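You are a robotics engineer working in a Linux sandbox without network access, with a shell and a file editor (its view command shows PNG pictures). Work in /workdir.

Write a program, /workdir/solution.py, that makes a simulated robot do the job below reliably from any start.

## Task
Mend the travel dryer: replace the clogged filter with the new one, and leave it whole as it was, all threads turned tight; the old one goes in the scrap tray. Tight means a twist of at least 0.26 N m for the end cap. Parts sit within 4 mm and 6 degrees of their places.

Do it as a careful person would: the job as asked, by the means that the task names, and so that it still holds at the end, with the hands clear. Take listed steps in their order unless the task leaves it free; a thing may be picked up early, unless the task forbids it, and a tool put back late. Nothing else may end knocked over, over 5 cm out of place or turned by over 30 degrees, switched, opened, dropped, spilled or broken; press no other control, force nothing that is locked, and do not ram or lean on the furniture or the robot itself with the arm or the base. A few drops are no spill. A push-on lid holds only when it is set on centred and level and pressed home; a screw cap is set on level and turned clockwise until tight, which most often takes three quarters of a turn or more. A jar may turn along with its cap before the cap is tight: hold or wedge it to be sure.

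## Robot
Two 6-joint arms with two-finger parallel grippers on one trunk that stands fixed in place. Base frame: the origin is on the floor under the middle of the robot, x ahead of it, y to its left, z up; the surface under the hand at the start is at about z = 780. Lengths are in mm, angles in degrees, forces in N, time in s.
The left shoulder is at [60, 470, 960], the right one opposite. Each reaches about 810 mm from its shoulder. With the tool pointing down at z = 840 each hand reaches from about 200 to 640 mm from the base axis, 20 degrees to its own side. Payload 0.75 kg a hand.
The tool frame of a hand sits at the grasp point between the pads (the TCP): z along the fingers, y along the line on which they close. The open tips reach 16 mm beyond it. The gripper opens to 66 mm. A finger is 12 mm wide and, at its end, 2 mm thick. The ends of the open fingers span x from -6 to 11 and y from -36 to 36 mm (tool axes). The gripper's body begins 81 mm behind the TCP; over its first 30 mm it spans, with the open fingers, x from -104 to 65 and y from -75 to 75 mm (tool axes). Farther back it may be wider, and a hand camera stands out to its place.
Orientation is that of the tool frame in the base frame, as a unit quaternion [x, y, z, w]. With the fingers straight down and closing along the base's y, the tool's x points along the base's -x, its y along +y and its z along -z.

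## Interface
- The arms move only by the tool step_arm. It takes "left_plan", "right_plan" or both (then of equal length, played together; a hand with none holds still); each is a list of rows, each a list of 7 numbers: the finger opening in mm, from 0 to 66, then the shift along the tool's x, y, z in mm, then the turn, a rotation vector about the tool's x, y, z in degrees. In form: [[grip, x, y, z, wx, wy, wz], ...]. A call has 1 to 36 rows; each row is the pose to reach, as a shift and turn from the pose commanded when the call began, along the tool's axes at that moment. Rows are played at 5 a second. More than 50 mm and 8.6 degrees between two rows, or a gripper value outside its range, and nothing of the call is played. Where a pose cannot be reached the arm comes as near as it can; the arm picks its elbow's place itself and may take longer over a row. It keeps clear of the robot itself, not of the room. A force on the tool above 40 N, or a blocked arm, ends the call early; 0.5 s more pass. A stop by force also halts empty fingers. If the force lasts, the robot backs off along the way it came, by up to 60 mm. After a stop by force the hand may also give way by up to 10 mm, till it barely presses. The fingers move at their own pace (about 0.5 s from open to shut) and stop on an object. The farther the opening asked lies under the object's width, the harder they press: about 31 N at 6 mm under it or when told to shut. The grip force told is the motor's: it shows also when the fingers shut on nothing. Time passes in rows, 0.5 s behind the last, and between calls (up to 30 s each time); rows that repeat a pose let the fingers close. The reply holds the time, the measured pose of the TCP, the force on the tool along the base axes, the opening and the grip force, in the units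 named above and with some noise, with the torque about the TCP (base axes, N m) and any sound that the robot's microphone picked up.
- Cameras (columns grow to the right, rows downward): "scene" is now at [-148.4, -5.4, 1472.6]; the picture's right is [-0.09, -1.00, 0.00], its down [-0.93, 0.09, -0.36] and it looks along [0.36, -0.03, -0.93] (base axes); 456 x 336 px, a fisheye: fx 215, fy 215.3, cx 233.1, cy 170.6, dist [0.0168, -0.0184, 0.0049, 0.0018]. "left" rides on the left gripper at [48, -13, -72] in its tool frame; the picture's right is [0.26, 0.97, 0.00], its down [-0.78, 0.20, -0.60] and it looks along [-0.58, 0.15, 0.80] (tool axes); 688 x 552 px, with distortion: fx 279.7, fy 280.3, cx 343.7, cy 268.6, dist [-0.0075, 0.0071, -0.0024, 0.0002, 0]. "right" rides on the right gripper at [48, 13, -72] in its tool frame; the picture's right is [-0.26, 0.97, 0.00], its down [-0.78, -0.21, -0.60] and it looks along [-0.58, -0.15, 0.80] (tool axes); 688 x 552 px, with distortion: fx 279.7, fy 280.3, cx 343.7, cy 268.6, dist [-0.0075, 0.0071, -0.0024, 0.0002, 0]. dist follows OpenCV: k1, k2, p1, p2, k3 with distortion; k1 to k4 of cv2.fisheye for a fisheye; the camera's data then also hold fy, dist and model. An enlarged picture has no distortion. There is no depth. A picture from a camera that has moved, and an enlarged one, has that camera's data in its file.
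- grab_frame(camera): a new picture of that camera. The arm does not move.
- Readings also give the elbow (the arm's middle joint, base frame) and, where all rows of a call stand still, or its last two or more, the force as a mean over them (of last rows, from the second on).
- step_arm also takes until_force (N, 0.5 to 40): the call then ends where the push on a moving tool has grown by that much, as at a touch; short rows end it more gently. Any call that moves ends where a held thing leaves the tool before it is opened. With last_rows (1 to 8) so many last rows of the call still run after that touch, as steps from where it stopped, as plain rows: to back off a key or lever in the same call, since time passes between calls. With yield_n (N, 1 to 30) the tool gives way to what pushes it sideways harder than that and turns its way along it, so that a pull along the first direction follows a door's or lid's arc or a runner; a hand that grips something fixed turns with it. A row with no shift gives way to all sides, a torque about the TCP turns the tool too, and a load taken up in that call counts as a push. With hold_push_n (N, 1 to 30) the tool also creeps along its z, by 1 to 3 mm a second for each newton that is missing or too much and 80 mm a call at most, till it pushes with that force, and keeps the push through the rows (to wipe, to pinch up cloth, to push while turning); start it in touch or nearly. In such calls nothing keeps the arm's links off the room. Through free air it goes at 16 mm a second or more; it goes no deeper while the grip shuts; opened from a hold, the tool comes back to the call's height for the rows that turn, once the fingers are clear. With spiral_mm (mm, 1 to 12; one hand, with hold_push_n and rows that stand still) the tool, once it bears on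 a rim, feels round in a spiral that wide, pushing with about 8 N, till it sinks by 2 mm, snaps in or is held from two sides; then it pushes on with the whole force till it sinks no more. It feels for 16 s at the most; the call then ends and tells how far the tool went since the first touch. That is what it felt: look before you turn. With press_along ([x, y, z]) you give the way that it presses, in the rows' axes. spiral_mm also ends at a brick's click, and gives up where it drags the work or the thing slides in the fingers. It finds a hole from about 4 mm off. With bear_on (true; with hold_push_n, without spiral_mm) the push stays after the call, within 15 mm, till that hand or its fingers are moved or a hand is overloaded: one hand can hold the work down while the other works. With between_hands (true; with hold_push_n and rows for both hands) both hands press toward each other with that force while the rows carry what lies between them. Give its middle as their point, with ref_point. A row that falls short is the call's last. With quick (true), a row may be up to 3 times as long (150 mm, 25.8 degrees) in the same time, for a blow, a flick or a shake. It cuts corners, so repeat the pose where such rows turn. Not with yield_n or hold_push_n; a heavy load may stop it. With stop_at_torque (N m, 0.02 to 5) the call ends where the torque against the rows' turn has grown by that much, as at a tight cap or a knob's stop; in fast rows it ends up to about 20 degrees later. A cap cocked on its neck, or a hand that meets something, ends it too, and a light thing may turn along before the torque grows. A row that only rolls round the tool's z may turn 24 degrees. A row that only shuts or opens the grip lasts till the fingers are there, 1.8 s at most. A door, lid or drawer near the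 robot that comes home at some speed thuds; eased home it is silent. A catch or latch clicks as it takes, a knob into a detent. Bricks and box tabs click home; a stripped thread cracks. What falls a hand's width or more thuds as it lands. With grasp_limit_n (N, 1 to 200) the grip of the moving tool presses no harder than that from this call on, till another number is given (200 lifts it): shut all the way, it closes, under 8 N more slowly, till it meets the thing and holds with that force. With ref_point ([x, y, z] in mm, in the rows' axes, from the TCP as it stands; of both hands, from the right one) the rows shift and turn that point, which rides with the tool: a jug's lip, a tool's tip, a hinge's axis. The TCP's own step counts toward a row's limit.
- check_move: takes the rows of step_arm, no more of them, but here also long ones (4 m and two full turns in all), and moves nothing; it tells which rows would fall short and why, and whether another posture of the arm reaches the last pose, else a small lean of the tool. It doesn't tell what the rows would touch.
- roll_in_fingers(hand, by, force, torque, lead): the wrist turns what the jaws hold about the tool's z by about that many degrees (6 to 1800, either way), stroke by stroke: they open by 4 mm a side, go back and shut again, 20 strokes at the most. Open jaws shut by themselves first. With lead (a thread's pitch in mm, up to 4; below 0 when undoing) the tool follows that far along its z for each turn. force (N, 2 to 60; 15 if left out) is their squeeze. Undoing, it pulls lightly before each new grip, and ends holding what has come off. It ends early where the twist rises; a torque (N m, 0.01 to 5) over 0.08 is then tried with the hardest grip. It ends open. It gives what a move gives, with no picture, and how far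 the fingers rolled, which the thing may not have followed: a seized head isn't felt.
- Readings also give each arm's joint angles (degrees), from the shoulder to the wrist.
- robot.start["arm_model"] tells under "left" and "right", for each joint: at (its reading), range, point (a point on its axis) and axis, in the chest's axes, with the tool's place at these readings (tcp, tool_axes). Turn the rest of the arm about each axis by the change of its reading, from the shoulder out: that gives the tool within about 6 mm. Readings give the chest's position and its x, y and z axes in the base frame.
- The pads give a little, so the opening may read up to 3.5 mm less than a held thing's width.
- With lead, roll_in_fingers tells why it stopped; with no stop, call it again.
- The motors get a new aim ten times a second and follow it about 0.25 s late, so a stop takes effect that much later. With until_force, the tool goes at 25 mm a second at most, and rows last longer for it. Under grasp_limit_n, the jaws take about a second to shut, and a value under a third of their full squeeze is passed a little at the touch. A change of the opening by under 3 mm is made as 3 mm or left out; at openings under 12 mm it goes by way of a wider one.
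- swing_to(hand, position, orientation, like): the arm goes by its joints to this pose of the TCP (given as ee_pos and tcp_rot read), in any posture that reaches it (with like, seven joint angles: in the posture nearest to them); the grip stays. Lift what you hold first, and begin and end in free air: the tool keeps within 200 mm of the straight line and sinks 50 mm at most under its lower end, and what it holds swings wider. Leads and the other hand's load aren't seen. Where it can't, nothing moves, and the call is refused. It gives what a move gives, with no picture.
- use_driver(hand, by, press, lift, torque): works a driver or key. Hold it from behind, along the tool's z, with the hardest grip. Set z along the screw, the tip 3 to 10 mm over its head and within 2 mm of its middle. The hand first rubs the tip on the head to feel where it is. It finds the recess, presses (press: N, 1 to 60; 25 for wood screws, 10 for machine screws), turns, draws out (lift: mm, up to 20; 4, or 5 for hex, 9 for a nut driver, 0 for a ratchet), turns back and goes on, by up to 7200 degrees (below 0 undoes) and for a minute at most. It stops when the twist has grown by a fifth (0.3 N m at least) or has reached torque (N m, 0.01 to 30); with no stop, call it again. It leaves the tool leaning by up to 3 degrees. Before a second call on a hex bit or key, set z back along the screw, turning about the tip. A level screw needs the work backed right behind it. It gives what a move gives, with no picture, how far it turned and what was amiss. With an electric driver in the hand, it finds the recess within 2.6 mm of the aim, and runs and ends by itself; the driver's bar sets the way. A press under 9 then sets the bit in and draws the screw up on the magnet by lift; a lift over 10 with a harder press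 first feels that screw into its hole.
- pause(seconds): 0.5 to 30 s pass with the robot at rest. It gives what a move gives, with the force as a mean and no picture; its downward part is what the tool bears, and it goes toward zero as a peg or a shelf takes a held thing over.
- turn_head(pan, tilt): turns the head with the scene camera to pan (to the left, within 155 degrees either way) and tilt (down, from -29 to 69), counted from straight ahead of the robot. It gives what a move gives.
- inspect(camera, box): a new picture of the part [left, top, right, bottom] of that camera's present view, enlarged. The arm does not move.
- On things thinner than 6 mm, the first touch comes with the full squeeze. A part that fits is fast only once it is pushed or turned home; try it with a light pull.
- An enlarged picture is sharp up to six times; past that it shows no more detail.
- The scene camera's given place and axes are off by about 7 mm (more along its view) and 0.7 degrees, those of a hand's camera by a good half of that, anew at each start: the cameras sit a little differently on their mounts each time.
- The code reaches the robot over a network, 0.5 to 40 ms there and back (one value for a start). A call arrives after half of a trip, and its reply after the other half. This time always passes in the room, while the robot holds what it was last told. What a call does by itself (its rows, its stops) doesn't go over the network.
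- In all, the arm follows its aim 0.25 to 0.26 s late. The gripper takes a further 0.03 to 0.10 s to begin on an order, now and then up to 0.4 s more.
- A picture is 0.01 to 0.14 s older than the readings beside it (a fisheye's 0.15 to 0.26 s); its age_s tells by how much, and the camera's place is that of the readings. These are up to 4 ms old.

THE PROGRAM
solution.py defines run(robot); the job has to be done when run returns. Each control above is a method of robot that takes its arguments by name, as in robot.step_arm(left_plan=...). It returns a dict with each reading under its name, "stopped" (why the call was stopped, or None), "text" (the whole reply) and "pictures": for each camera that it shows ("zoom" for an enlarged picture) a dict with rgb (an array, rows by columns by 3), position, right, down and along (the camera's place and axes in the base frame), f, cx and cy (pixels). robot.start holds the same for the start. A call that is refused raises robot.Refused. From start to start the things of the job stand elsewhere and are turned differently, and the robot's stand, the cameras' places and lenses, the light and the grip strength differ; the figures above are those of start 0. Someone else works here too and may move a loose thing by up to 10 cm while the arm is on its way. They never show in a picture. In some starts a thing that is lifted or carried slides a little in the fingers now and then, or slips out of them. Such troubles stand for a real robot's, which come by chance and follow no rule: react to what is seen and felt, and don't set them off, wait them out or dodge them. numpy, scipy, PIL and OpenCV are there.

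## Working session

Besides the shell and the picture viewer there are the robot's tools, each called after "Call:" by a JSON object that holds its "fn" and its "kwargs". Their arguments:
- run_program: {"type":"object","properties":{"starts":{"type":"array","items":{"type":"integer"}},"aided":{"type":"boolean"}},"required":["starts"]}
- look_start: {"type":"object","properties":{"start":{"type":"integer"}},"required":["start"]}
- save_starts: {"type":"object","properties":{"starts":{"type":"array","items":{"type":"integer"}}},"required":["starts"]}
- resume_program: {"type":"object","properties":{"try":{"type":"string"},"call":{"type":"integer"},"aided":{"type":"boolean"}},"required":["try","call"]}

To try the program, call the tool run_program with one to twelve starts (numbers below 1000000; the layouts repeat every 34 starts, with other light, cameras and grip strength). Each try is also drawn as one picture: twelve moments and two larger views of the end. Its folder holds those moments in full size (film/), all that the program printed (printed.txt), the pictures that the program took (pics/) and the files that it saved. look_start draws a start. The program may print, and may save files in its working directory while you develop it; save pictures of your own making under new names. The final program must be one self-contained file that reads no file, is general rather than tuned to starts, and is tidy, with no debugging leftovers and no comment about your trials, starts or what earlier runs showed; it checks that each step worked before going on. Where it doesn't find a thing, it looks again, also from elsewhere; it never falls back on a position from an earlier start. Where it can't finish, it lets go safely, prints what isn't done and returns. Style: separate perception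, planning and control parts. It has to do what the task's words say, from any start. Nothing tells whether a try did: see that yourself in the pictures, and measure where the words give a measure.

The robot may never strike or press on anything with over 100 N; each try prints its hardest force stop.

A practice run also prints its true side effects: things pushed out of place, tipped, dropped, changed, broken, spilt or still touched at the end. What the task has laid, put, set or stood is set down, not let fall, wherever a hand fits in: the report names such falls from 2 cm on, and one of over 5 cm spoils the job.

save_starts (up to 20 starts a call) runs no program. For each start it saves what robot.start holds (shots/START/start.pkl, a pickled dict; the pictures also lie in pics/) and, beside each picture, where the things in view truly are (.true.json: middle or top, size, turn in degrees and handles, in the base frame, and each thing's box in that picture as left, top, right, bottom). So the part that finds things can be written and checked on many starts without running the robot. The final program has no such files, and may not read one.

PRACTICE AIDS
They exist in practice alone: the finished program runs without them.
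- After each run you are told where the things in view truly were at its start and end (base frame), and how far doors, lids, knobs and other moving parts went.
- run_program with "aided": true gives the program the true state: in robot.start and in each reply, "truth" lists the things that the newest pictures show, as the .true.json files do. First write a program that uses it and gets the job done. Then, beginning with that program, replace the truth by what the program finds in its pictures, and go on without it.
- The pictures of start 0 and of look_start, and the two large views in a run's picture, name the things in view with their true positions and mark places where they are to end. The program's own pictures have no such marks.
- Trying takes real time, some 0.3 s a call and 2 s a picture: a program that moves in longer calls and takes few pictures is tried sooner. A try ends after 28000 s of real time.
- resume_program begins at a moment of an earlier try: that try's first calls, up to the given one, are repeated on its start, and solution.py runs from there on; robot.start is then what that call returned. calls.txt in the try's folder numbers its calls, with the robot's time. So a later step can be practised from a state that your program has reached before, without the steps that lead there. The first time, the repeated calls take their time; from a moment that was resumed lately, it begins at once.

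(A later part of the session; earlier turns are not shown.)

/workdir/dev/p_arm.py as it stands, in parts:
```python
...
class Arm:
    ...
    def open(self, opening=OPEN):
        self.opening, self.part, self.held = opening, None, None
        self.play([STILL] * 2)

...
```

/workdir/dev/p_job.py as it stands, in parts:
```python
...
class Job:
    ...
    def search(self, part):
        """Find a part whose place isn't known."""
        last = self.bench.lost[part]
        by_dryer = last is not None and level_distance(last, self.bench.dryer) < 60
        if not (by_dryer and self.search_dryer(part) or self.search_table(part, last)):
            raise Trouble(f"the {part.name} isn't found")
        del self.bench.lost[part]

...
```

```bash
cd /workdir/dev; cat x_dev.py y17.py ed.py mk.sh sum.py ov.py; cat p_view.py
```

```text
# ---- dev hooks
import pickle, functools, os, traceback, inspect as _inspect
np.set_printoptions(precision=1, suppress=True, linewidth=220)
_LOG = []; _T = {}; _N = [0]; _OUT = open('dev.txt', 'w'); _DEPTH = [0]; _JOB = [None]
def _p(*a): print('%3d' % _N[0] + ' ' * _DEPTH[0], *a, file=_OUT, flush=True)
_call = Rig.call
def _c(self, name, **kw):
    r = _call(self, name, **kw); _N[0] += 1
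    for t in r.get('truth', []) or []:
        if 'centre' in t: _T[t['name']] = t
    extra = [l for l in r.get('text', '').split('\n') if l.strip() and not l.startswith(('left_', 'right_', 'chest', 'head', 'time_s', 'left joints', 'right joints'))] if name == 'step_arm' else []
    if extra: _p('!', *extra)
    if name in ('inspect', 'grab_frame'):
        for pic in r['pictures'].values(): _LOG.append(dict(n=_N[0], cam=kw['camera'], pic=pic, read={k: v for k, v in self.readings.items() if k not in ('pictures', 'text', 'truth')}, truth=dict(_T), fits=[]))
    return r
Rig.call = _c
def _dump(f): return dict(rims=f.shape.rims, walls=f.shape.walls, solids=f.shape.solids, origin=f.origin.copy(), axis=f.axis.copy(), q=f.quality)
def _logged(fn):
    def w(view, guess, *a, **k):
        _IN[0] += 1
        try: f = fn(view, guess, *a, **k)
        finally: _IN[0] -= 1
        who = _inspect.stack()[1].function
        if view.blockers and who != 'onto_level' and not _IN[0]:
            who = {'locate_dryer': 'see_dryer', 'locate_on_dryer': 'see_on', 'locate_whole_dryer': 'sizeup_dryer'}.get(fn.__name__, who); g = f
            _LOG[-1]['view'] = (view.position, view.axes)
            _LOG[-1]['fits'].append(dict(who=who, guess=_dump(guess), fit=_dump(g), args=[[p.name for p in x] if isinstance(x, list) else getattr(x, 'name', x) for x in a], blockers=[_dump(b) if isinstance(b, Placed) else (b.tcp, b.axes, b.opening) for b in view.blockers]))
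            arm = _JOB[0].arms[_LOG[-1]['cam']]; t = g.relative_to(*arm.pose)
            _p('#%d' % (len(_LOG) - 1), who, 'q%.2f' % g.quality, g.origin, 'd', g.origin - guess.origin, 'tilt', swing(UP, g.axis)[:2], 'tool', t.origin, swing(-UP, t.axis)[:2])
        return f
    return w
_IN = [0]; _BEST = []
locate, locate_dryer, locate_on_dryer, identify, locate_askew, locate_whole_dryer = map(_logged, (locate, locate_dryer, locate_on_dryer, identify, locate_askew, locate_whole_dryer))
def _state(arm):
    r = arm.rig.readings; s = arm.side
    return '%s t%.0f' % (s[0], r['time_s']), arm.pose[0], 'F', r[s + '_wrist_force'], 'M', r[s + '_moment'], 'w', r[s + '_grip_width'], r[s + '_grip_force'], 'sw%.0f' % arm.swivel
def _wrap(cls, name, before=None, after=None):
    fn = getattr(cls, name, None)
    if fn is None: return
    @functools.wraps(fn)
    def w(self, *a, **k):
        if before: before(self, name, a)
        _DEPTH[0] += 1
        try: r = fn(self, *a, **k)
        except Trouble as e:
            if not hasattr(e, 'shown'): e.shown = 1; _p('RAISED', name, repr(e), _truth())
            raise
        finally: _DEPTH[0] -= 1
        if after: after(self, name, a, r)
        return r
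    setattr(cls, name, w)
def _short(x): return x.name if isinstance(x, Part) else x.side if isinstance(x, Arm) else x.origin if isinstance(x, Placed) else x
def _truth():
    return ' '.join('%s%s/%s/%s' % (k, [int(v) for v in _T[n]['centre']], int(_T[n]['yaw']), _T[n].get('tilt')) for k, n in (('cap', 'end cap'), ('cov', 'mesh cover'), ('old', 'clogged filter'), ('new', 'new filter'), ('dry', 'cordless travel dryer')) if n in _T).replace(', ', ',')
for _n in [n for n, f in vars(Job).items() if callable(f) and not n.startswith(('_', 'place_of', 'use', 'overviews', 'look_for', 'draw_off', 'next_step', 'grip_anew', 'reach_round', 'take_', 'carry_stance', 'size_up', 'get_clear', 'do', 'work', 'undone', 'put_down', 'turn_cap', 'top_from'))]:
    _wrap(Job, _n, lambda s, n, a: _p('>', n, *[_short(x) for x in a if not callable(x)]), lambda s, n, a, r: _p('<', n, _short(r) if r is not None else '', _truth() if n in ('lift', 'set_down', 'bring', 'fit', 'screw_on', 'survey', 'search') else '') if r is not None or n in ('lift', 'set_down', 'fit', 'screw_on', 'survey', 'search') else None)
_wrap(Arm, 'creep', None, lambda s, n, a, r: _p('creep', r, 'err', s.pose[0] - a[0], '%.1f' % np.linalg.norm(turn_vector(a[1] @ s.pose[1].T)), *_state(s)))
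for _n in ('spin', 'touch_down', 'grip', 'back_off'): _wrap(Arm, _n, None, lambda s, n, a, r: _p(n, *[round(float(x), 1) for x in a if np.isscalar(x)], *_state(s), _truth()[:28] if n == 'grip' else ''))
_wrap(Job, 'turn_cap', None, lambda s, n, a, r: _p('screwed %.0f' % s.screwed, 'slant %.1f' % angle_between(a[0].pose[1] @ a[2], UP)))
_wrap(Bench, 'held_over_dryer', None, lambda s, n, a, r: _p('over', np.array(r), _truth()[:28]))
_dr = dryer_rise
def dryer_rise(a, b, m):
    r = _dr(a, b, m); _LOG[-1]['rise'] = m; _p('#%d' % (len(_LOG) - 1), 'rise', r, _truth()); return r
_ft = follow_tray
def follow_tray(view, guess):
    r = _ft(view, guess); _LOG[-1]['tray'] = (view.position, view.axes, guess, [_dump(b) if isinstance(b, Placed) else (b.tcp, b.axes, b.opening) for b in view.blockers], r); _p('#%d' % (len(_LOG) - 1), 'follow_tray', guess, r); return r
_wrap(Bench, 'in_tray', None, lambda s, n, a, r: _p('in_tray', r, '%.0f' % level_distance(s.place_of(a[0]).origin, s.tray), _T.get('scrap tray', {}).get('centre'), _T.get('clogged filter', {}).get('centre')))
_wrap(Arm, 'calibrate', None, lambda s, n, a, r: _p('calib %.2f' % r, s.camera.position))
_wrap(Arm, 'learn_tilt', None, lambda s, n, a, r: _p('tilt', s.tilt))
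_init = Job.__init__
def _i(self, robot): _JOB[0] = self; _init(self, robot)
Job.__init__ = _i
_run = run
def run(robot):
    try: _run(robot)
    except Exception: _p(traceback.format_exc()); print(traceback.format_exc()[-300:])
    finally: pickle.dump(_LOG, open('log.pkl', 'wb'))

_wrap(Arm, 'go', None, lambda s, n, a, r: _p('go', 'err', s.pose[0] - a[0], s.reading('joint angles'), *_state(s)) if _inspect.stack()[2].function == 'turn_over' else None)
def _run(robot):
    job = Job(robot); b = job.bench
    b.fitted = [OLD_FILTER]; job.screwed = 0.0
    T = {t['name']: t for t in robot.start['truth'] if 'centre' in t}
    b.lost = {p: np.array([*T[p.name]['centre'][:2], 780.]) + [30, 20, 0] if p.name in T else None for p in (COVER, CAP, NEW_FILTER)}
    job.do()
def edit(path, *pairs):
    path='/workdir/dev/'+path;s=open(path).read()
    for a,b in pairs:
        assert s.count(a)==1,(path,a,s.count(a))
        s=s.replace(a,b)
    open(path,'w').write(s)
def between(path,a,b,new):
    path='/workdir/dev/'+path;s=open(path).read();i=s.index(a);j=s.index(b,i) if b else len(s)
    open(path,'w').write(s[:i]+new+s[j:])
#!/bin/bash
# mk.sh [extra files]: final build without arguments; "x_dev.py" adds the logging hooks
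cd /workdir/dev; cat p_head.py p_view.py p_finger.py p_round.py p_shapes.py p_scene.py p_plan.py p_arm.py p_job.py "$@" > ../solution.py; python3 -m pyflakes ../solution.py 2>/dev/null; python3 -m py_compile ../solution.py
"""sum.py RUNGLOB: one summary per run"""
import sys,glob,re
for d in sorted(sum((glob.glob(f'/workdir/runs/{a}') for a in sys.argv[1:]),[]),key=lambda d:(d.split('_start')[0],int(d.split('_start')[1].split('_')[0]))):
    L=open(d+'/dev.txt').read().split('\n');qs={}
    for l in L:
        m=re.search(r'#\d+ (\w+) q([\d.]+)',l)
        if m: qs.setdefault(m[1].replace('see_','').replace('_dryer',''),[]).append(float(m[2]))
    st=[re.sub(r".*side='(.).*lean=(\d+).*\), (\d+).*",r'\1\2/\3',l) for l in L if '< strokes' in l]
    over=[re.search(r'over \[(.*?)\]',L[i-1]+L[i-2])  for i,l in enumerate(L) if '< bring' in l]
    tw=[re.search(r"M \[(.*?)\]",L[i-2])[1].split(',')[2].strip() for i,l in enumerate(L) if "< tighten True" in l]
    F=max((sum(float(x)**2 for x in m[1].split(','))**.5,l[:3]) for l in L for m in [re.search(r'F \[(.*?)\]',l)] if m)
    print(d.split('/')[-1],' '.join(st),'on:',*['('+','.join(o[1].split())+')' for o in over if o],'Mz',*tw,'F%.0f@%s'%F,'q:',' '.join('%s%.2f'%(k[:4],min(v)) for k,v in qs.items()),'off?',''.join(l.split()[-1][0] for l in L if '< comes_off' in l),'tt',sum('> tighten' in l for l in L))
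    for l in L:
        if 'RAISED' in l or 'Traceback' in l or ('!' in l[:12] and not re.search('as much as was asked|torque',l)): print('     ',re.sub(r'\s+',' ',l).replace('; the commanded pose is now the measured one','')[:int(230 if 'RAISED' in l else 130)])
"""ov.py RUNDIR scale cols idx... : overlays of logged fits -> /tmp/v.png"""
exec(open('/workdir/dev/tl.py').read())
def undump(d): return Placed(Shape(d['rims'],d['walls'],d['solids']),d['origin'],d['axis'],d['q'])
def logview(e):
    return View(e['pic'],*e['view']) if 'view' in e else View(e['pic'])
def blockers(f): return [undump(b) if isinstance(b,dict) else Fingers(*b) for b in f['blockers']]
def draw(e,s,txt=''):
    v=logview(e);im=overlay(v,[],s=s,txt=txt+' '+' '.join('%s %.2f'%(f['who'][4:],f['fit']['q']) for f in e['fits']))
    for f in e['fits']:
        v.blockers=blockers(f);P,u,n,c=undump(f['fit']).edges(v)
        if not len(P): continue
        o,ct=find_edges(v,u,n,c,2)
        for x,oo,cc in zip(u,o,ct): cv2.circle(im,tuple(np.round(((x+.5)*s-.5)*16).astype(int)),12,(0,255,0) if abs(oo)<1 and cc>.04 else (255,0,255),-1,cv2.LINE_AA,4)
    return im
def load(r): return pickle.load(open(glob.glob(f'/workdir/runs/{r}/log.pkl')[0],'rb'))
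if __name__=='__main__' and len(sys.argv)>3:
    ims=[];L=load(sys.argv[1])
    for a in sys.argv[4:]:
        if ':' in a: r,a=a.split(':');L=load(r)
        ims.append(draw(L[int(a)],float(sys.argv[2]),a))
    mont(ims,int(sys.argv[3]))


# ======================================================================================================================
# Perception: cameras and edges
# ======================================================================================================================

class View:
    """A picture with its camera model, placed in the base frame or in a tool frame."""

    def __init__(self, picture, position=None, axes=None):
        self.rgb = np.asarray(picture["rgb"], np.float32)
        self.position = np.array(picture["position"] if position is None else position, float)
        self.axes = picture_axes(picture) if axes is None else axes
        self.focal = np.array([picture["f"], picture.get("fy", picture["f"])], float)
        self.centre = np.array([picture["cx"], picture["cy"]], float)
        self.dist = picture.get("dist")
        self.fisheye = picture.get("model") == "fisheye"
        self.size = np.array(self.rgb.shape[1::-1])
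        self.blockers = []
        self.smooth = cv2.GaussianBlur(self.rgb, (0, 0), 0.8)
        self.grey = self.smooth.mean(axis=2)
        self.red = self.smooth[..., 0] - self.smooth[..., 1]

    def project(self, points):
        local = (np.asarray(points, float) - self.position) @ self.axes.T
        xy, depth = local[..., :2], local[..., 2:]
        radius = np.maximum(np.linalg.norm(xy, axis=-1, keepdims=True), 1e-9)
        if self.fisheye:
            theta = np.arctan2(radius, depth)
            xy = xy / radius * theta * np.polyval([*self.dist[::-1], 1], theta ** 2)
        else:
            xy = xy / np.maximum(depth, 1.0)
            if self.dist is not None:
                k1, k2, p1, p2 = self.dist[:4]
                x, y = xy[..., :1], xy[..., 1:]
                r2 = np.minimum(x * x + y * y, 4.0)
                xy = xy * (1 + k1 * r2 + k2 * r2 * r2) + np.concatenate(
                    [2 * p1 * x * y + p2 * (r2 + 2 * x * x), p1 * (r2 + 2 * y * y) + 2 * p2 * x * y], -1)
        return self.centre + self.focal * xy

    def rays(self, pixels):
        """Unit directions through pixels."""
        xy = ((np.asarray(pixels, float) - self.centre) / self.focal).reshape(-1, 1, 2)
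        if self.dist is not None:
            undistort = cv2.fisheye.undistortPoints if self.fisheye else cv2.undistortPoints
            xy = undistort(xy, np.eye(3), np.asarray(self.dist, float))
        rays = np.column_stack([xy.reshape(-1, 2), np.ones(len(xy))]) @ self.axes
        return (rays / np.linalg.norm(rays, axis=1, keepdims=True)).reshape(np.shape(pixels)[:-1] + (3,))

    def contains(self, pixels, margin=3):
        return np.all((pixels > margin) & (pixels < self.size - 1 - margin), axis=-1)

    def shows(self, points):
        """Which points lie in the picture with nothing known in front of them."""
        seen = self.contains(self.project(points))
        for blocker in self.blockers:
            seen &= ~blocker.hides(points, self)
        return seen

    def normals(self, points, tangents, outwards):
        """Pixels of edge points, and the edges' unit normals there, pointing to the outward side."""
        pixels = self.project(points)
        along = self.project(points + 0.05 * tangents) - pixels
        normals = np.column_stack([-along[:, 1], along[:, 0]])
        normals /= np.maximum(np.linalg.norm(normals, axis=1, keepdims=True), 1e-9)
        side = np.sum(normals * (self.project(points + 0.05 * outwards) - pixels), axis=1)
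        return pixels, normals * np.where(side < 0, -1.0, 1.0)[:, None]

    def jacobian(self, points, normals, pivot):
        """How far the points move along the normals (pixels) per mm of shift and per degree about the pivot."""
        pixels = self.project(points)
        shift = np.column_stack([np.sum((self.project(points + step) - pixels) * normals, axis=1) * 100
                                 for step in np.eye(3) * 0.01])
        return np.hstack([shift, np.cross(points - pivot, shift) * np.pi / 180])


def picture_axes(picture):
    return Rotation.from_matrix([picture["right"], picture["down"], picture["along"]]).as_matrix()


def sample(image, pixels):
    """Bilinear values of an image at an array of pixels."""
    grid = np.asarray(pixels, np.float32).reshape(len(pixels), -1, 2)
    values = cv2.remap(image, grid, None, cv2.INTER_LINEAR, borderMode=cv2.BORDER_REPLICATE)
    return values.reshape(np.shape(pixels)[:-1] + image.shape[2:])


# What changes across an edge, seen from inside outward.
ANY, DARK_INSIDE, RED_INSIDE, RED_OUTSIDE = range(4)


def edge_response(cue, grey_step, red_step):
    signed = (cue == DARK_INSIDE) * grey_step + (1.0 * (cue == RED_OUTSIDE) - (cue == RED_INSIDE)) * red_step
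    return signed + (cue == ANY) * np.sqrt(grey_step ** 2 + 0.5 * red_step ** 2)


def find_edges(view, pixels, normals, cues, reach):
    """Offset along each normal to the best matching edge within reach, and that edge's contrast."""
    offsets = np.arange(-reach - 2.0, reach + 2.01, 0.5)
    tangents = np.column_stack([-normals[:, 1], normals[:, 0]])
    grid = (pixels[:, None, None] + offsets[None, :, None, None] * normals[:, None, None]
            + np.array([-2.0, -1.0, 0.0, 1.0, 2.0])[None, None, :, None] * tangents[:, None, None])
    grey, red = (sample(image, grid).mean(axis=2) for image in (view.grey, view.red))
    response = edge_response(cues[:, None], grey[:, 4:] - grey[:, :-4], red[:, 4:] - red[:, :-4])
    offsets, level = offsets[2:-2], grey[:, 2:-2] + 25
    middle = response[:, 1:-1]
    peak = (middle >= response[:, :-2]) & (middle > response[:, 2:])
    merit = np.sqrt(np.clip(middle / level[:, 1:-1], 0, 0.4)) * np.exp(-0.5 * (offsets[1:-1] / reach) ** 2) * peak
    rows, best = np.arange(len(pixels)), merit.argmax(axis=1) + 1
    before, at, after = (response[rows, best + k] for k in (-1, 0, 1))
    fraction = np.clip(0.5 * (after - before) / np.maximum(2 * at - before - after, 1e-6), -0.5, 0.5)
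    contrast = np.where(merit.max(axis=1) > 0, at / level[rows, best], 0.0)
    return offsets[best] + 0.5 * fraction, contrast


def robust_step(jacobian, offsets, weights, scale, prior_weight, prior_pull):
    """Gauss-Newton step that discounts offsets beyond the scale, with a diagonal prior."""
    step = np.zeros(jacobian.shape[1])
    for _ in range(4):
        w = weights / (1 + ((offsets - jacobian @ step) / scale) ** 2) ** 2 / max(scale, 1.0) ** 2
        step = np.linalg.solve(jacobian.T @ (jacobian * w[:, None]) + np.diag(prior_weight),
                               jacobian.T @ (w * offsets) + prior_weight * prior_pull)
    return step
```

```bash
cd /workdir; grep -n "" runs/072_start332/dev.txt | sed -n 30,110p | cut -c1-230; ls runs/072_start332 runs/072_start332/film
```

```text
30: 43  spin -310.1 l t73 [334.3   2.3 959.8] F [-0.6, 1.2, -1.9] M [-0.05, -0.03, 0.01] w 66.1 0.1 sw-155 
31: 44  #11 see_cap q0.71 [334.   -1.3 946.8] d [-0.8 -0.4  1.6] tilt [-0.3  0. ] tool [ 2.   3.3 12.9] [-0.8  1.1]
32: 45  back_off l t75 [311.5  18.4 957.3] F [5.0, -7.7, 0.9] M [0.13, 0.06, -0.02] w 66.1 0.2 sw-154 
33: 52  creep True err [0.7 0.3 0.3] 0.2 l t82 [334.7  -1.  966.1] F [3.4, -5.1, 1.5] M [0.12, 0.03, -0.02] w 66.1 0.0 sw-155
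34: 53  grip 40.0 l t83 [334.7  -0.9 966.1] F [4.6, -5.2, 6.5] M [0.35, 0.0, 0.01] w 56.0 32.1 sw-155 cap[336,4,953]/-153/0 cov[33
35: 54   spin 310.0 l t91 [333.3  -1.4 967.4] F [-2.7, 5.6, -3.1] M [-0.23, 0.01, -0.05] w 56.0 32.3 sw154 
36: 54  screwed 461 slant 0.3
37: 56  spin -309.7 l t96 [333.6  -1.  966.6] F [-2.3, 3.3, -1.9] M [-0.11, -0.03, 0.02] w 65.8 0.1 sw-154 
38: 57  #12 see_cap q0.73 [334.4  -0.8 948.5] d [0.4 0.5 1.7] tilt [-0.3 -0.1] tool [ 0.7 -0.6 18.1] [-0.3  0.6]
39: 58  grip 40.0 l t97 [333.6  -0.5 966.7] F [-2.5, 3.8, 0.1] M [-0.16, -0.07, 0.02] w 55.4 32.0 sw-154 cap[335,4,955]/156/0 cov[336
40: 59   spin 309.5 l t105 [333.8  -1.  968.2] F [2.1, -3.3, 4.2] M [0.01, 0.3, -0.04] w 55.4 32.3 sw154 
41: 59  screwed 152 slant 0.6
42: 61  spin -309.7 l t110 [334.1  -0.6 968.2] F [1.5, -4.6, 1.0] M [0.11, 0.02, -0.02] w 66.1 0.2 sw-155 
43: 62  #13 see_cap q0.72 [334.1  -0.9 950.3] d [-0.3 -0.   1.8] tilt [-0.2 -0. ] tool [ 0.3  0.3 17.9] [-0.4  0.5]
44: 63  grip 40.0 l t112 [333.8  -0.7 968.2] F [1.6, -1.0, 0.5] M [0.0, 0.01, 0.01] w 55.2 32.1 sw-155 cap[336,4,957]/105/0 cov[336
45: 64   spin 310.0 l t119 [334.    0.2 971.6] F [-3.9, 7.2, -2.8] M [-0.14, -0.01, 0.01] w 55.2 31.9 sw155 
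46: 64  screwed -157 slant 0.6
47: 64  > comes_off left
48: 69   creep True err [ 0.  -0.2  2.1] 0.4 l t123 [334.   -0.  988.7] F [-4.2, 6.9, -2.9] M [-0.15, -0.05, -0.02] w 55.2 31.8 sw155
49: 70   #15 rise 0 cap[336,5,978]/54/1 cov[336,4,932]/-100/0 new[312,176,799]/-60/0 dry[326,-56,872]/-100/0
50: 70  < comes_off True 
51: 70  > lift left
52: 73   #16 see_held q0.68 [ 335.1   -2.2 1006. ] d [-0.1  0.1  0. ] tilt [-4.8 -2.6] tool [ 0.4  0.  17.9] [-0.3 -0.3]
53: 73  < lift  cap[337,3,1012]/55/5 cov[336,4,932]/-100/0 new[312,176,799]/-60/0 dry[326,-56,872]/-100/0
54: 73  > park left
55: 73   > hover left [292.1 304.9 780. ]
56: 74    spin -155.1 l t128 [ 334.1    1.1 1026.8] F [-1.7, 3.2, -2.7] M [-0.13, -0.07, 0.0] w 55.2 31.6 sw-0 
57: 76    ! stopped in row 7 (left hand): the held thing left the tool; the commanded pose is now the measured one
58: 76    RAISED hover Trouble('the left arm was stopped: stopped in row 7 (left hand): the held thing left the tool; the commanded pose is now the measured one') cap[338,256,793]/158/167 cov[336,4,932]/-100/0 new[312,175,799]/-61
59: 77 > survey
60: 85 < survey  cap[339,255,792]/156/168 cov[336,4,932]/-100/0 new[312,175,799]/-61/0 dry[326,-56,872]/-100/0
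61: 85 > search end cap
62: 85  > search_table end cap [292.4 304.6 843.5]
63: 88   #21 search_table q0.50 [338.7 252.2 785.3] d [4.8 0.5 1.3] tilt [-6.9  4.6] tool [11.   2.9 96.8] [ 8.5 14.4]
64: 88  < search_table True 
65: 88 < search  cap[339,255,792]/156/168 cov[336,4,932]/-100/0 new[312,175,799]/-61/0 dry[326,-56,872]/-100/0
66: 88 > turn_over end cap
67: 88  > take end cap Stance(side='left', lean=15, swivel=0)
68: 91   #22 see_part q0.47 [339.  252.7 785.6] d [0.2 0.5 0.3] tilt [-6.4  4.6] tool [10.3 -0.8 78.2] [ 7.7 14.2]
69: 98   creep True err [-0.4  0.  -0.9] 0.1 l t158 [337.5 255.3 827.3] F [1.2, -0.6, 1.9] M [0.1, 0.09, 0.0] w 65.8 0.1 sw0
70: 99   #23 see_part q0.28 [339.3 253.  785.7] d [0.3 0.3 0.1] tilt [-3.2  1. ] tool [ 8.2 -0.7 40.9] [ 3.1 13.9]
71: 99   RAISED take Trouble("the end cap isn't where it was") cap[339,255,792]/156/168 cov[336,4,932]/-100/0 new[312,175,799]/-61/0 dry[326,-56,872]/-100/0
72: 99 > survey
73:107 < survey  cap[339,255,792]/156/168 cov[336,4,932]/-100/0 new[312,175,799]/-61/0 dry[326,-56,872]/-100/0
74:107 > search end cap
75:107  > search_table end cap [339.  252.7 785.6]
76:110   #28 search_table q0.57 [338.9 252.  785.9] d [4.6 0.1 1.9] tilt [-7.5  4.8] tool [ 7.8  4.3 96.8] [ 9.  14.2]
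77:110  < search_table True 
78:110 < search  cap[339,255,792]/156/168 cov[336,4,932]/-100/0 new[312,175,799]/-61/0 dry[326,-56,872]/-100/0
79:110 > turn_over end cap
80:110  > take end cap Stance(side='left', lean=15, swivel=0)
81:113   #29 see_part q0.44 [339.  252.7 785.6] d [ 0.1  0.7 -0.3] tilt [-6.2  4.2] tool [12.7 -0.  79.4] [ 7.5 14.4]
82:119   creep True err [ 0.3  0.7 -0. ] 0.4 l t181 [338.2 255.9 828.2] F [1.1, -0.3, 1.7] M [0.1, 0.13, -0.04] w 65.8 0.2 sw-0
83:120   #30 see_part q0.28 [339.1 253.1 785.6] d [ 0.1  0.4 -0.1] tilt [-2.5  1.2] tool [ 8.9 -1.6 41.8] [ 2.7 14.8]
84:120   RAISED take Trouble("the end cap isn't where it was") cap[339,255,792]/156/168 cov[336,4,932]/-100/0 new[312,175,799]/-61/0 dry[326,-56,872]/-100/0
85:120 > survey
86:129 < survey  cap[339,255,792]/156/168 cov[336,4,932]/-100/0 new[312,175,799]/-61/0 dry[326,-56,872]/-100/0
87:129 > search end cap
88:129  > search_table end cap [339.  252.7 785.6]
89:132   #35 search_table q0.53 [338.9 252.2 785.6] d [4.8 0.5 1.6] tilt [-7.1  4.7] tool [ 9.8  2.5 97.2] [ 9.  14.3]
90:132  < search_table True 
91:132 < search  cap[339,255,792]/156/168 cov[336,4,932]/-100/0 new[312,175,799]/-61/0 dry[326,-56,872]/-100/0
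92:132 > turn_over end cap
93:132  > take end cap Stance(side='left', lean=15, swivel=0)
94:135   #36 see_part q0.41 [338.9 252.6 785.8] d [0.  0.4 0.2] tilt [-6.3  4.4] tool [14.5 -1.3 79.5] [ 7.7 15. ]
95:142   creep True err [-0.2 -0.3 -0.8] 0.1 l t206 [337.7 254.8 827.6] F [1.1, -0.6, 1.6] M [0.1, 0.08, 0.0] w 65.8 0.0 sw0
96:143   #37 see_part q0.28 [339.4 252.8 786.1] d [0.4 0.2 0.3] tilt [-2.8  1.5] tool [ 8.4 -0.6 40.8] [ 3.2 14.6]
97:143   RAISED take Trouble("the end cap isn't where it was") cap[339,255,792]/156/168 cov[336,4,932]/-100/0 new[312,175,799]/-61/0 dry[326,-56,872]/-100/0
98:143 > survey
99:151 < survey  cap[339,255,792]/156/168 cov[336,4,932]/-100/0 new[312,175,799]/-61/0 dry[326,-56,872]/-100/0
100:151 > search end cap
101:151  > search_table end cap [338.9 252.6 785.8]
102:154   #42 search_table q0.53 [339.  252.  785.6] d [ 4.6 -0.   1.6] tilt [-7.1  4.4] tool [10.3  1.7 99.3] [ 8.7 14.3]
103:154  < search_table True 
104:154 < search  cap[339,255,792]/156/168 cov[336,4,932]/-100/0 new[312,175,799]/-61/0 dry[326,-56,872]/-100/0
105:154 > turn_over end cap
106:154  > take end cap Stance(side='left', lean=15, swivel=0)
107:157   #43 see_part q0.45 [338.7 252.6 785.9] d [-0.2  0.7  0.3] tilt [-6.2  4.6] tool [12.4 -1.8 77.6] [ 7.9 14.8]
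108:163   creep True err [ 0.1 -0.2 -0.4] 0.5 l t230 [337.8 254.9 828.1] F [0.4, -0.9, 2.2] M [0.13, 0.11, 0.0] w 65.8 0.0 sw-0
109:164   #44 see_part q0.27 [339.3 253.1 785.6] d [ 0.5  0.5 -0.3] tilt [-2.4  2.1] tool [ 9.1 -0.6 41.5] [ 3.3 15.6]
110:164   RAISED take Trouble("the end cap isn't where it was") cap[339,255,792]/156/168 cov[336,4,932]/-100/0 new[312,175,799]/-61/0 dry[326,-56,872]/-100/0
runs/072_start332:
calls.txt
dev.txt
film
film.png
log.pkl
pics
printed.txt
solution.py

runs/072_start332/film:
00_0s.png
01_22s.png
02_55s.png
03_91s.png
04_119s.png
05_150s.png
06_184s.png
07_213s.png
08_250s.png
09_310s.png
10_357s.png
11_405s.png
```

```bash
cd /workdir; awk '$1>=235 && $1<=275' runs/072_start328/dev.txt | cut -c1-250
```

```text
238    creep True err [ 0.3 -0.7 -0.4] 0.1 l t343 [430.1  65.7 827.8] F [0.6, -0.7, 2.5] M [0.14, 0.07, -0.01] w 65.9 0.0 sw-0
239    #44 see_part q0.77 [432.8  65.  779.9] d [1.  0.8 0.2] tilt [ 0.3 -0. ] tool [14.2  1.4 45.8] [-0.1 20.3]
245    creep True err [ 0.2  0.8 -0.5] 0.2 l t349 [430.9  68.  803.9] F [-0.8, -0.5, 1.9] M [0.1, 0.07, -0.01] w 65.9 0.0 sw-0
246    grip 15.0 l t351 [431.2  67.  803.4] F [-1.7, 0.9, 4.4] M [-0.04, 0.09, -0.02] w 52.4 12.9 sw-0 cap[461,-342,788]/-48/0 cov[
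246    > lift left
249     #45 see_held q0.61 [434.2  63.7 814.8] d [ 1.3 -0.7 -0.1] tilt [-0.6 -0.6] tool [ 4.3  0.5 23.5] [-0.3 19.5]
249    < lift  cap[461,-342,788]/-48/0 cov[432,62,827]/-59/1 old[332,-289,795]/-94/0 new[292,-49,931]/-85/0 dry[330,-95,872]/-51/0
249   < take left 
253    #46 see_held q0.76 [ 296.7  -46.5 1008.7] d [-0.1 -0.3  0.1] tilt [-0.3 -0.4] tool [ 4.1  0.3 23.5] [-0.1 19.3]
253    #46 see_dryer q0.13 [293.3 -44.9 921. ] d [-2.4 -0.6 -0.2] tilt [ 0. -0.] tool [ 36.5  -2.3 105.1] [ 0.1 19.8]
253    RAISED held_over_dryer Trouble("the dryer isn't where it was") cap[461,-342,788]/-48/0 cov[297,-48,1020]/-76/1 old[332,-289,795]/-94/0 new[292,-49,931]/-85/0 dry[330,-95,872]/-51/0
253 > survey
261 < survey  cap[461,-342,788]/-48/0 cov[292,401,1048]/-27/1 old[332,-289,795]/-94/0 new[292,-49,931]/-85/0 dry[330,-95,872]/-51/0
261 > park left
261  > hover left [291.2 268.9 780. ]
264   #51 see_held q0.74 [298.4 262.6 829.7] d [ 0.2 -0.  -0.1] tilt [-0.5 -0.9] tool [ 4.1  0.5 23.6] [-0.3 19.2]
264  < hover Stance(side='left', lean=19.33446406008675, swivel=-30) 
264  > set_down left Stance(side='left', lean=19.33446406008675, swivel=-30) [291.2 268.9 780. ]
266    ! stopped in row 2 (left hand): the force on the tool changed by as much as was asked; the commanded pose now lies on the row's line, as far along as the tool got
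266   touch_down 50.0 4.0 l t376 [288.5 272.8 821.8] F [0.8, -1.8, 2.0] M [-0.01, -0.23, 0.05] w 51.1 14.1 sw-30 
266   RAISED set_down Trouble("the mesh cover doesn't come to stand") cap[461,-342,788]/-48/0 cov[287,270,792]/-90/0 old[332,-289,795]/-94/0 new[292,-49,931]/-85/0 dry[330,-95,872]/-51/0
266 > survey
267  ! heard: thud stopped in row 8 (left hand): the held thing left the tool; the commanded pose is now the measured one
267  RAISED survey Trouble('the left arm was stopped: stopped in row 8 (left hand): the held thing left the tool; the commanded pose is now the measured one') cap[461,-342,788]/-48/0 cov[231,311,798]/-73/168 old[332,-289,795]/-94/0 new[292,-49,931]/-
268 > survey
```

```bash
cd /workdir; python3 dev/ov.py 072_start328 1.0 2 46 072_start332:21 22 23
```

```text
(no output)
```

View /tmp/v.png

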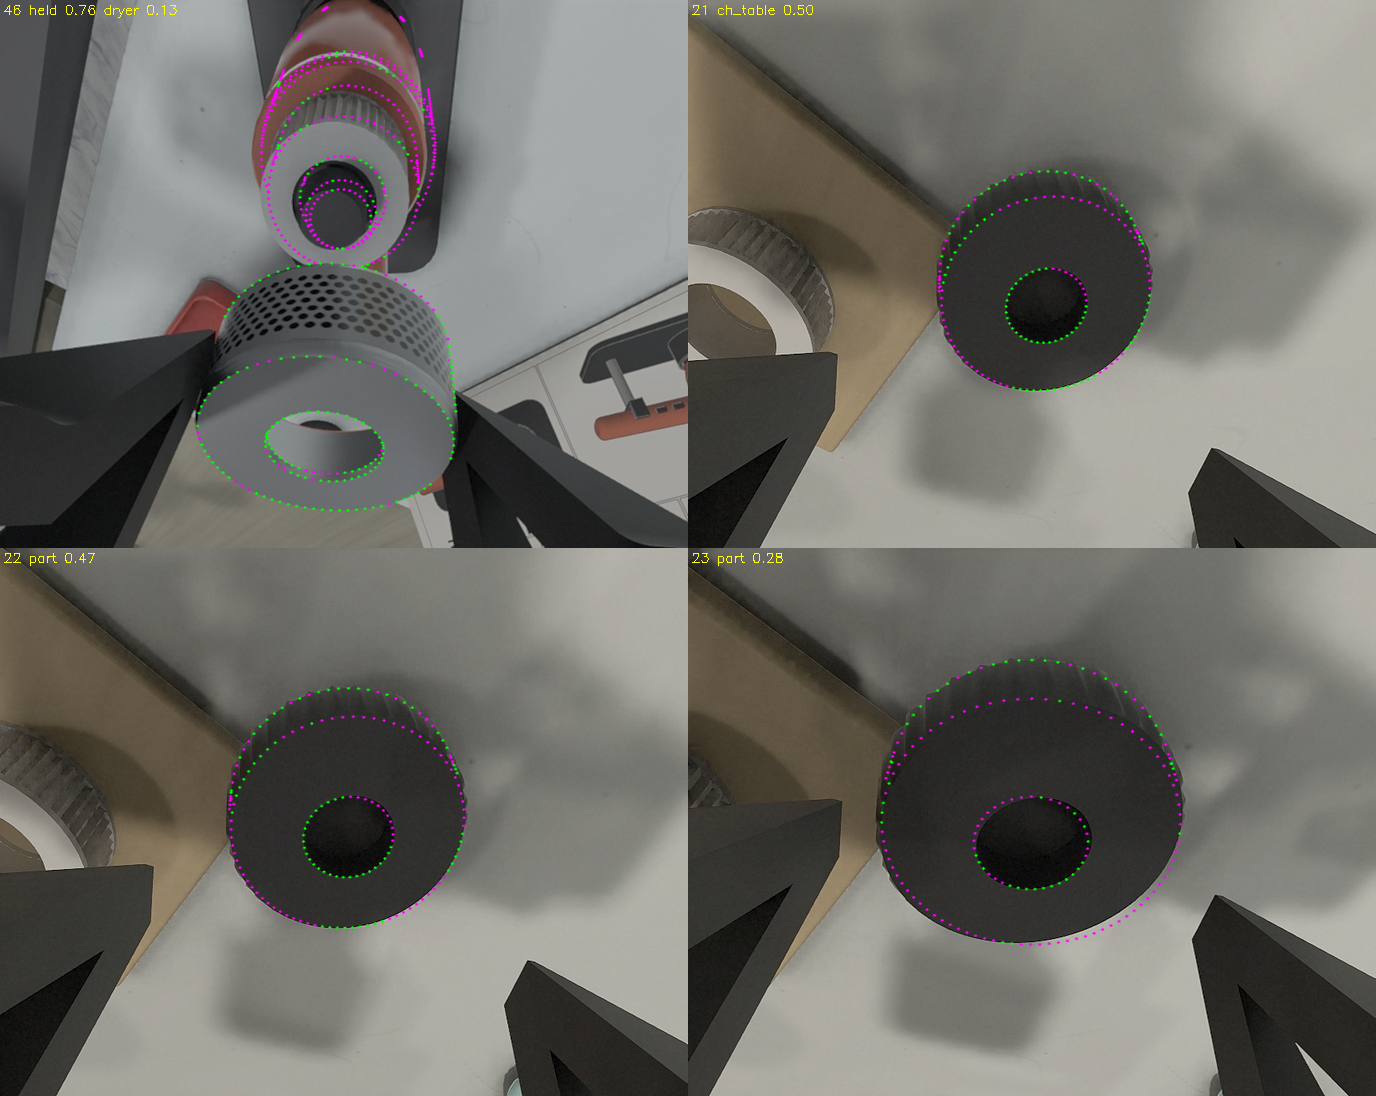

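```bash
cd /workdir; cat > dev/t33.py <<'EOF'
import glob,re,numpy as np
res={}
for f in glob.glob('/workdir/runs/0[3-7]*/dev.txt'):
    for l in open(f):
        m=re.search(r'#\d+ (search_table|see_part) q([\d.]+) \[(.*?)\] d \[(.*?)\] tilt \[(.*?)\]',l)
        if m:
            o=np.array(m[3].split(),float);t=np.array(m[5].split(),float)
            if o[2]<850 and float(m[2])>.4: res.setdefault(m[1],[]).append((np.hypot(*t),f.split('/')[-2],l[:40].strip()))
for k,v in res.items():
    a=np.array([x[0] for x in v]);print(k,len(a),np.percentile(a,[50,90,99,100]).round(1));print(*[(round(x[0],1),)+x[1:] for x in sorted(v)[::-1] if '332' not in x[1]][:6],sep='\n')
EOF
python3 dev/t33.py; cat dev/t30.py; cat dev/t31.py; cat dev/t21.py
```

```text
search_table 218 [1.5 5.3 8.8 8.9]
(np.float64(6.2), '072_start331', '15   #6 search_table q0.80 [332.9 131.8')
(np.float64(6.2), '038_start127', '15   #6 search_table q0.82 [330.5 136.4')
(np.float64(5.7), '039_start139', '15   #6 search_table q0.83 [388.8 119.')
(np.float64(5.7), '034_start25', '15   #6 search_table q0.80 [328.2 130.1')
(np.float64(5.6), '032_start25', '15   #6 search_table q0.79 [328.6 130.3')
(np.float64(5.6), '030_start3', '15   #6 search_table q0.83 [392.9 119.4')
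see_part 921 [0.5 1.5 7.6 8.2]
(np.float64(4.3), '037_start17', '352   #73 see_part q0.78 [ 455.6 -164.')
(np.float64(4.0), '068_start322', '64   #12 see_part q0.58 [307.7 -75.7 78')
(np.float64(3.9), '037_start17', '497   #100 see_part q0.74 [ 456.7 -159.9')
(np.float64(3.9), '069_start322', '85    #15 see_part q0.68 [ 512.1 -235.2')
(np.float64(3.8), '066_start322', '71   #14 see_part q0.71 [309.4  54.4 77')
(np.float64(3.5), '070_start300', '80    #16 see_part q0.78 [413.  -73.9 7')
import sys; part=int(sys.argv[1]); sys.argv=sys.argv[:1]
exec(open('/workdir/dev/ov.py').read())
from multiprocessing import Pool
cv2.setNumThreads(1)
def one(d):
    out=[]
    try: L=pickle.load(open(d,'rb'))
    except Exception: return out
    for k,e in enumerate(L):
        for f in e['fits']:
            if f['who'] not in ('search_table','see_part','_run') or f['fit']['q']<.3 or f['fit']['origin'][2]>800: continue
            if f['who']=='see_part' and f['args'][0][0]<30: continue
            name=('end cap','mesh cover')[part];t=e['truth'].get(name)
            if not t or level_distance(t['centre'],f['fit']['origin'])>20: continue
            v=logview(e);v.blockers=blockers(f);P=(CAP,COVER)[part];U=UPTURNED[1-part]
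            g=Placed(P.shape,f['guess']['origin'],UP);a=locate(v,g,(35,15,8));b=locate(v,Placed(U.shape,a.origin,UP),(8,15,8))
            out.append((d.split('/')[-2],k,f['who'],t.get('tilt'),round(a.quality,2),round(b.quality,2),round(beyond_chance(v,b),2)))
    return out
R=sum(Pool(8).map(one,sorted(glob.glob('/workdir/runs/0[3-6]*/log.pkl'))),[])
up=sorted((r for r in R if (r[3] or 0)<90),key=lambda r:r[4]-r[5]);print(len(up),np.percentile([r[4]-r[5] for r in up],[0,5,25,50,100]))
for r in up[:6]+[r for r in R if (r[3] or 0)>90][:14]: print(r)
import sys; sys.argv=sys.argv[:1]
exec(open('/workdir/dev/ov.py').read())
from multiprocessing import Pool
cv2.setNumThreads(1)
N={'end cap':CAP,'mesh cover':COVER,'new filter':NEW_FILTER,'clogged filter':OLD_FILTER}
def one(d):
    out=[]
    try: L=pickle.load(open(d,'rb'))
    except Exception: return out
    for k,e in enumerate(L):
        for f in e['fits']:
            if f['who'] not in ('search_table','see_part') or f['fit']['q']<.3 or f['fit']['origin'][2]>800: continue
            hit=[n for n in N if n in e['truth'] and level_distance(e['truth'][n]['centre'],f['fit']['origin'])<20 and (e['truth'][n].get('tilt') or 0)<90]
            if not hit: continue
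            P=N[hit[0]];v=logview(e);v.blockers=blockers(f);lee=f['args'][0]
            a=locate(v,Placed(P.shape,f['guess']['origin'],UP),lee)
            riv=[(round(locate(v,Placed(R.shape,a.origin,UP),(8,*lee[1:])).quality,2),R.name+'^'*bool(R.upright)) for R in (NEW_FILTER,COVER,CAP,*UPTURNED) if R.shape is not P.shape]
            out.append((round(a.quality-max(riv)[0],2),d.split('/')[-2],k,f['who'],lee[0],P.name,round(a.quality,2),max(riv)))
    return out
R=sorted(sum(Pool(2).map(one,sorted(glob.glob('/workdir/runs/04[01]*/log.pkl')+glob.glob('/workdir/runs/039*/log.pkl')+glob.glob('/workdir/runs/06[01]*/log.pkl'))),[]))
for n in N:
    r=[x for x in R if x[5]==n];print(n,len(r),np.percentile([x[0] for x in r],[0,5,50]))
    for x in r[:4]: print('   ',x)
import sys,glob,pickle,time,os; sys.path.insert(0,'/workdir')
from solution import *
if not os.path.exists('/tmp/layouts.pkl'):
    D={}
    for d in sorted(sum((glob.glob(f'/workdir/runs/{a}') for a in ('02[678]_*','03[024]_*','025_*')),[])):
        n=int(d.split('_start')[1])
        if n in D or not glob.glob(d+'/log.pkl'): continue
        L=pickle.load(open(d+'/log.pkl','rb'));D[n]=([e['pic'] for e in L if e['cam']=='scene'][1:4],{k:v for e in L[::-1] for k,v in e['truth'].items()})
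    pickle.dump(D,open('/tmp/layouts.pkl','wb'))
D=pickle.load(open('/tmp/layouts.pkl','rb'));rng=np.random.default_rng(0)
class R: start={}
tot=np.zeros(4)
for n in sorted(D):
    if len(sys.argv)>1 and n%2!=int(sys.argv[1]): continue
    pics,T=D[n];job=Job(R);b=job.bench;t=time.time()
    b.top=TopView([View(p) for p in pics],*OVERVIEW);dr=find_dryer(b.top,b.fitted);b.dryer_in_top=dr.origin;b.dryer=np.array([*T['end cap']['centre'][:2],920.])
    b.handle=find_handle(b.top,dr);b.tray_in_top=find_tray(b.top);b.leaflet_in_top=find_leaflet(b.top,dr.origin)
    b.loose[NEW_FILTER]=Placed(FILTER_SHAPE,np.array(T['new filter']['centre'])-11*UP,UP);out=[]
    st,sw=job.strokes(lambda s:b.parking(s.side,s.lean,CAP) is not None)
    def note(side,lean,p,part):
        s=rated_stance(side,lean,p+part.pinch*UP,b.obstacles)[1];out.append('%s%d/%d(%d,%d)g%d'%(side[0],lean,s.swivel,p[0],p[1],clearance(*s.pose(p+part.pinch*UP),b.obstacles)))
    p=b.parking(st.side,st.lean,CAP);note(st.side,st.lean,p,CAP);b.forget(CAP);b.loose[CAP]=Placed(CAP_SHAPE,p,UP)
    pl=b.place_of(COVER);s,l=next((s,l) for s,l in plan_take_off(pl.at(16),UP) if b.parking(s.side,l,COVER) is not None)
    p=b.parking(s.side,l,COVER);note(s.side,l,p,COVER);b.forget(COVER);b.loose[COVER]=Placed(COVER_SHAPE,p,UP)
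    s=job.carry_stance(OLD_FILTER,b.tray);note(s.side,s.lean,b.tray,OLD_FILTER)
    s=job.carry_stance(NEW_FILTER,b.dryer);note(s.side,s.lean,b.loose[NEW_FILTER].origin,NEW_FILTER)
    room=free_room(b.top);fails=[]
    for k,part in enumerate((CAP,COVER)):
        home=b.loose[part].origin.copy();f=m=0
        while m<25:
            a=rng.uniform(0,6.3);q=home+rng.uniform(40,100)*np.array([np.cos(a),np.sin(a),0])
            if b.top.value(room,(q-b.shift)[None,:2]).item()<32: continue
            m+=1;b.loose[part].origin=q
            try: job.carry_stance(part,b.dryer) if part is COVER else job.strokes(lambda s:rated_stance(s.side,s.lean,q+10*UP,b.obstacles))
            except Trouble: f+=1;fails.append((part.name[0],int(q[0]),int(q[1])))
        b.loose[part].origin=home;tot[2*k:2*k+2]+=f,m
    print(n,*out,len(fails),*fails[:2],'%.0fs'%(time.time()-t),flush=True)
print(tot)
```

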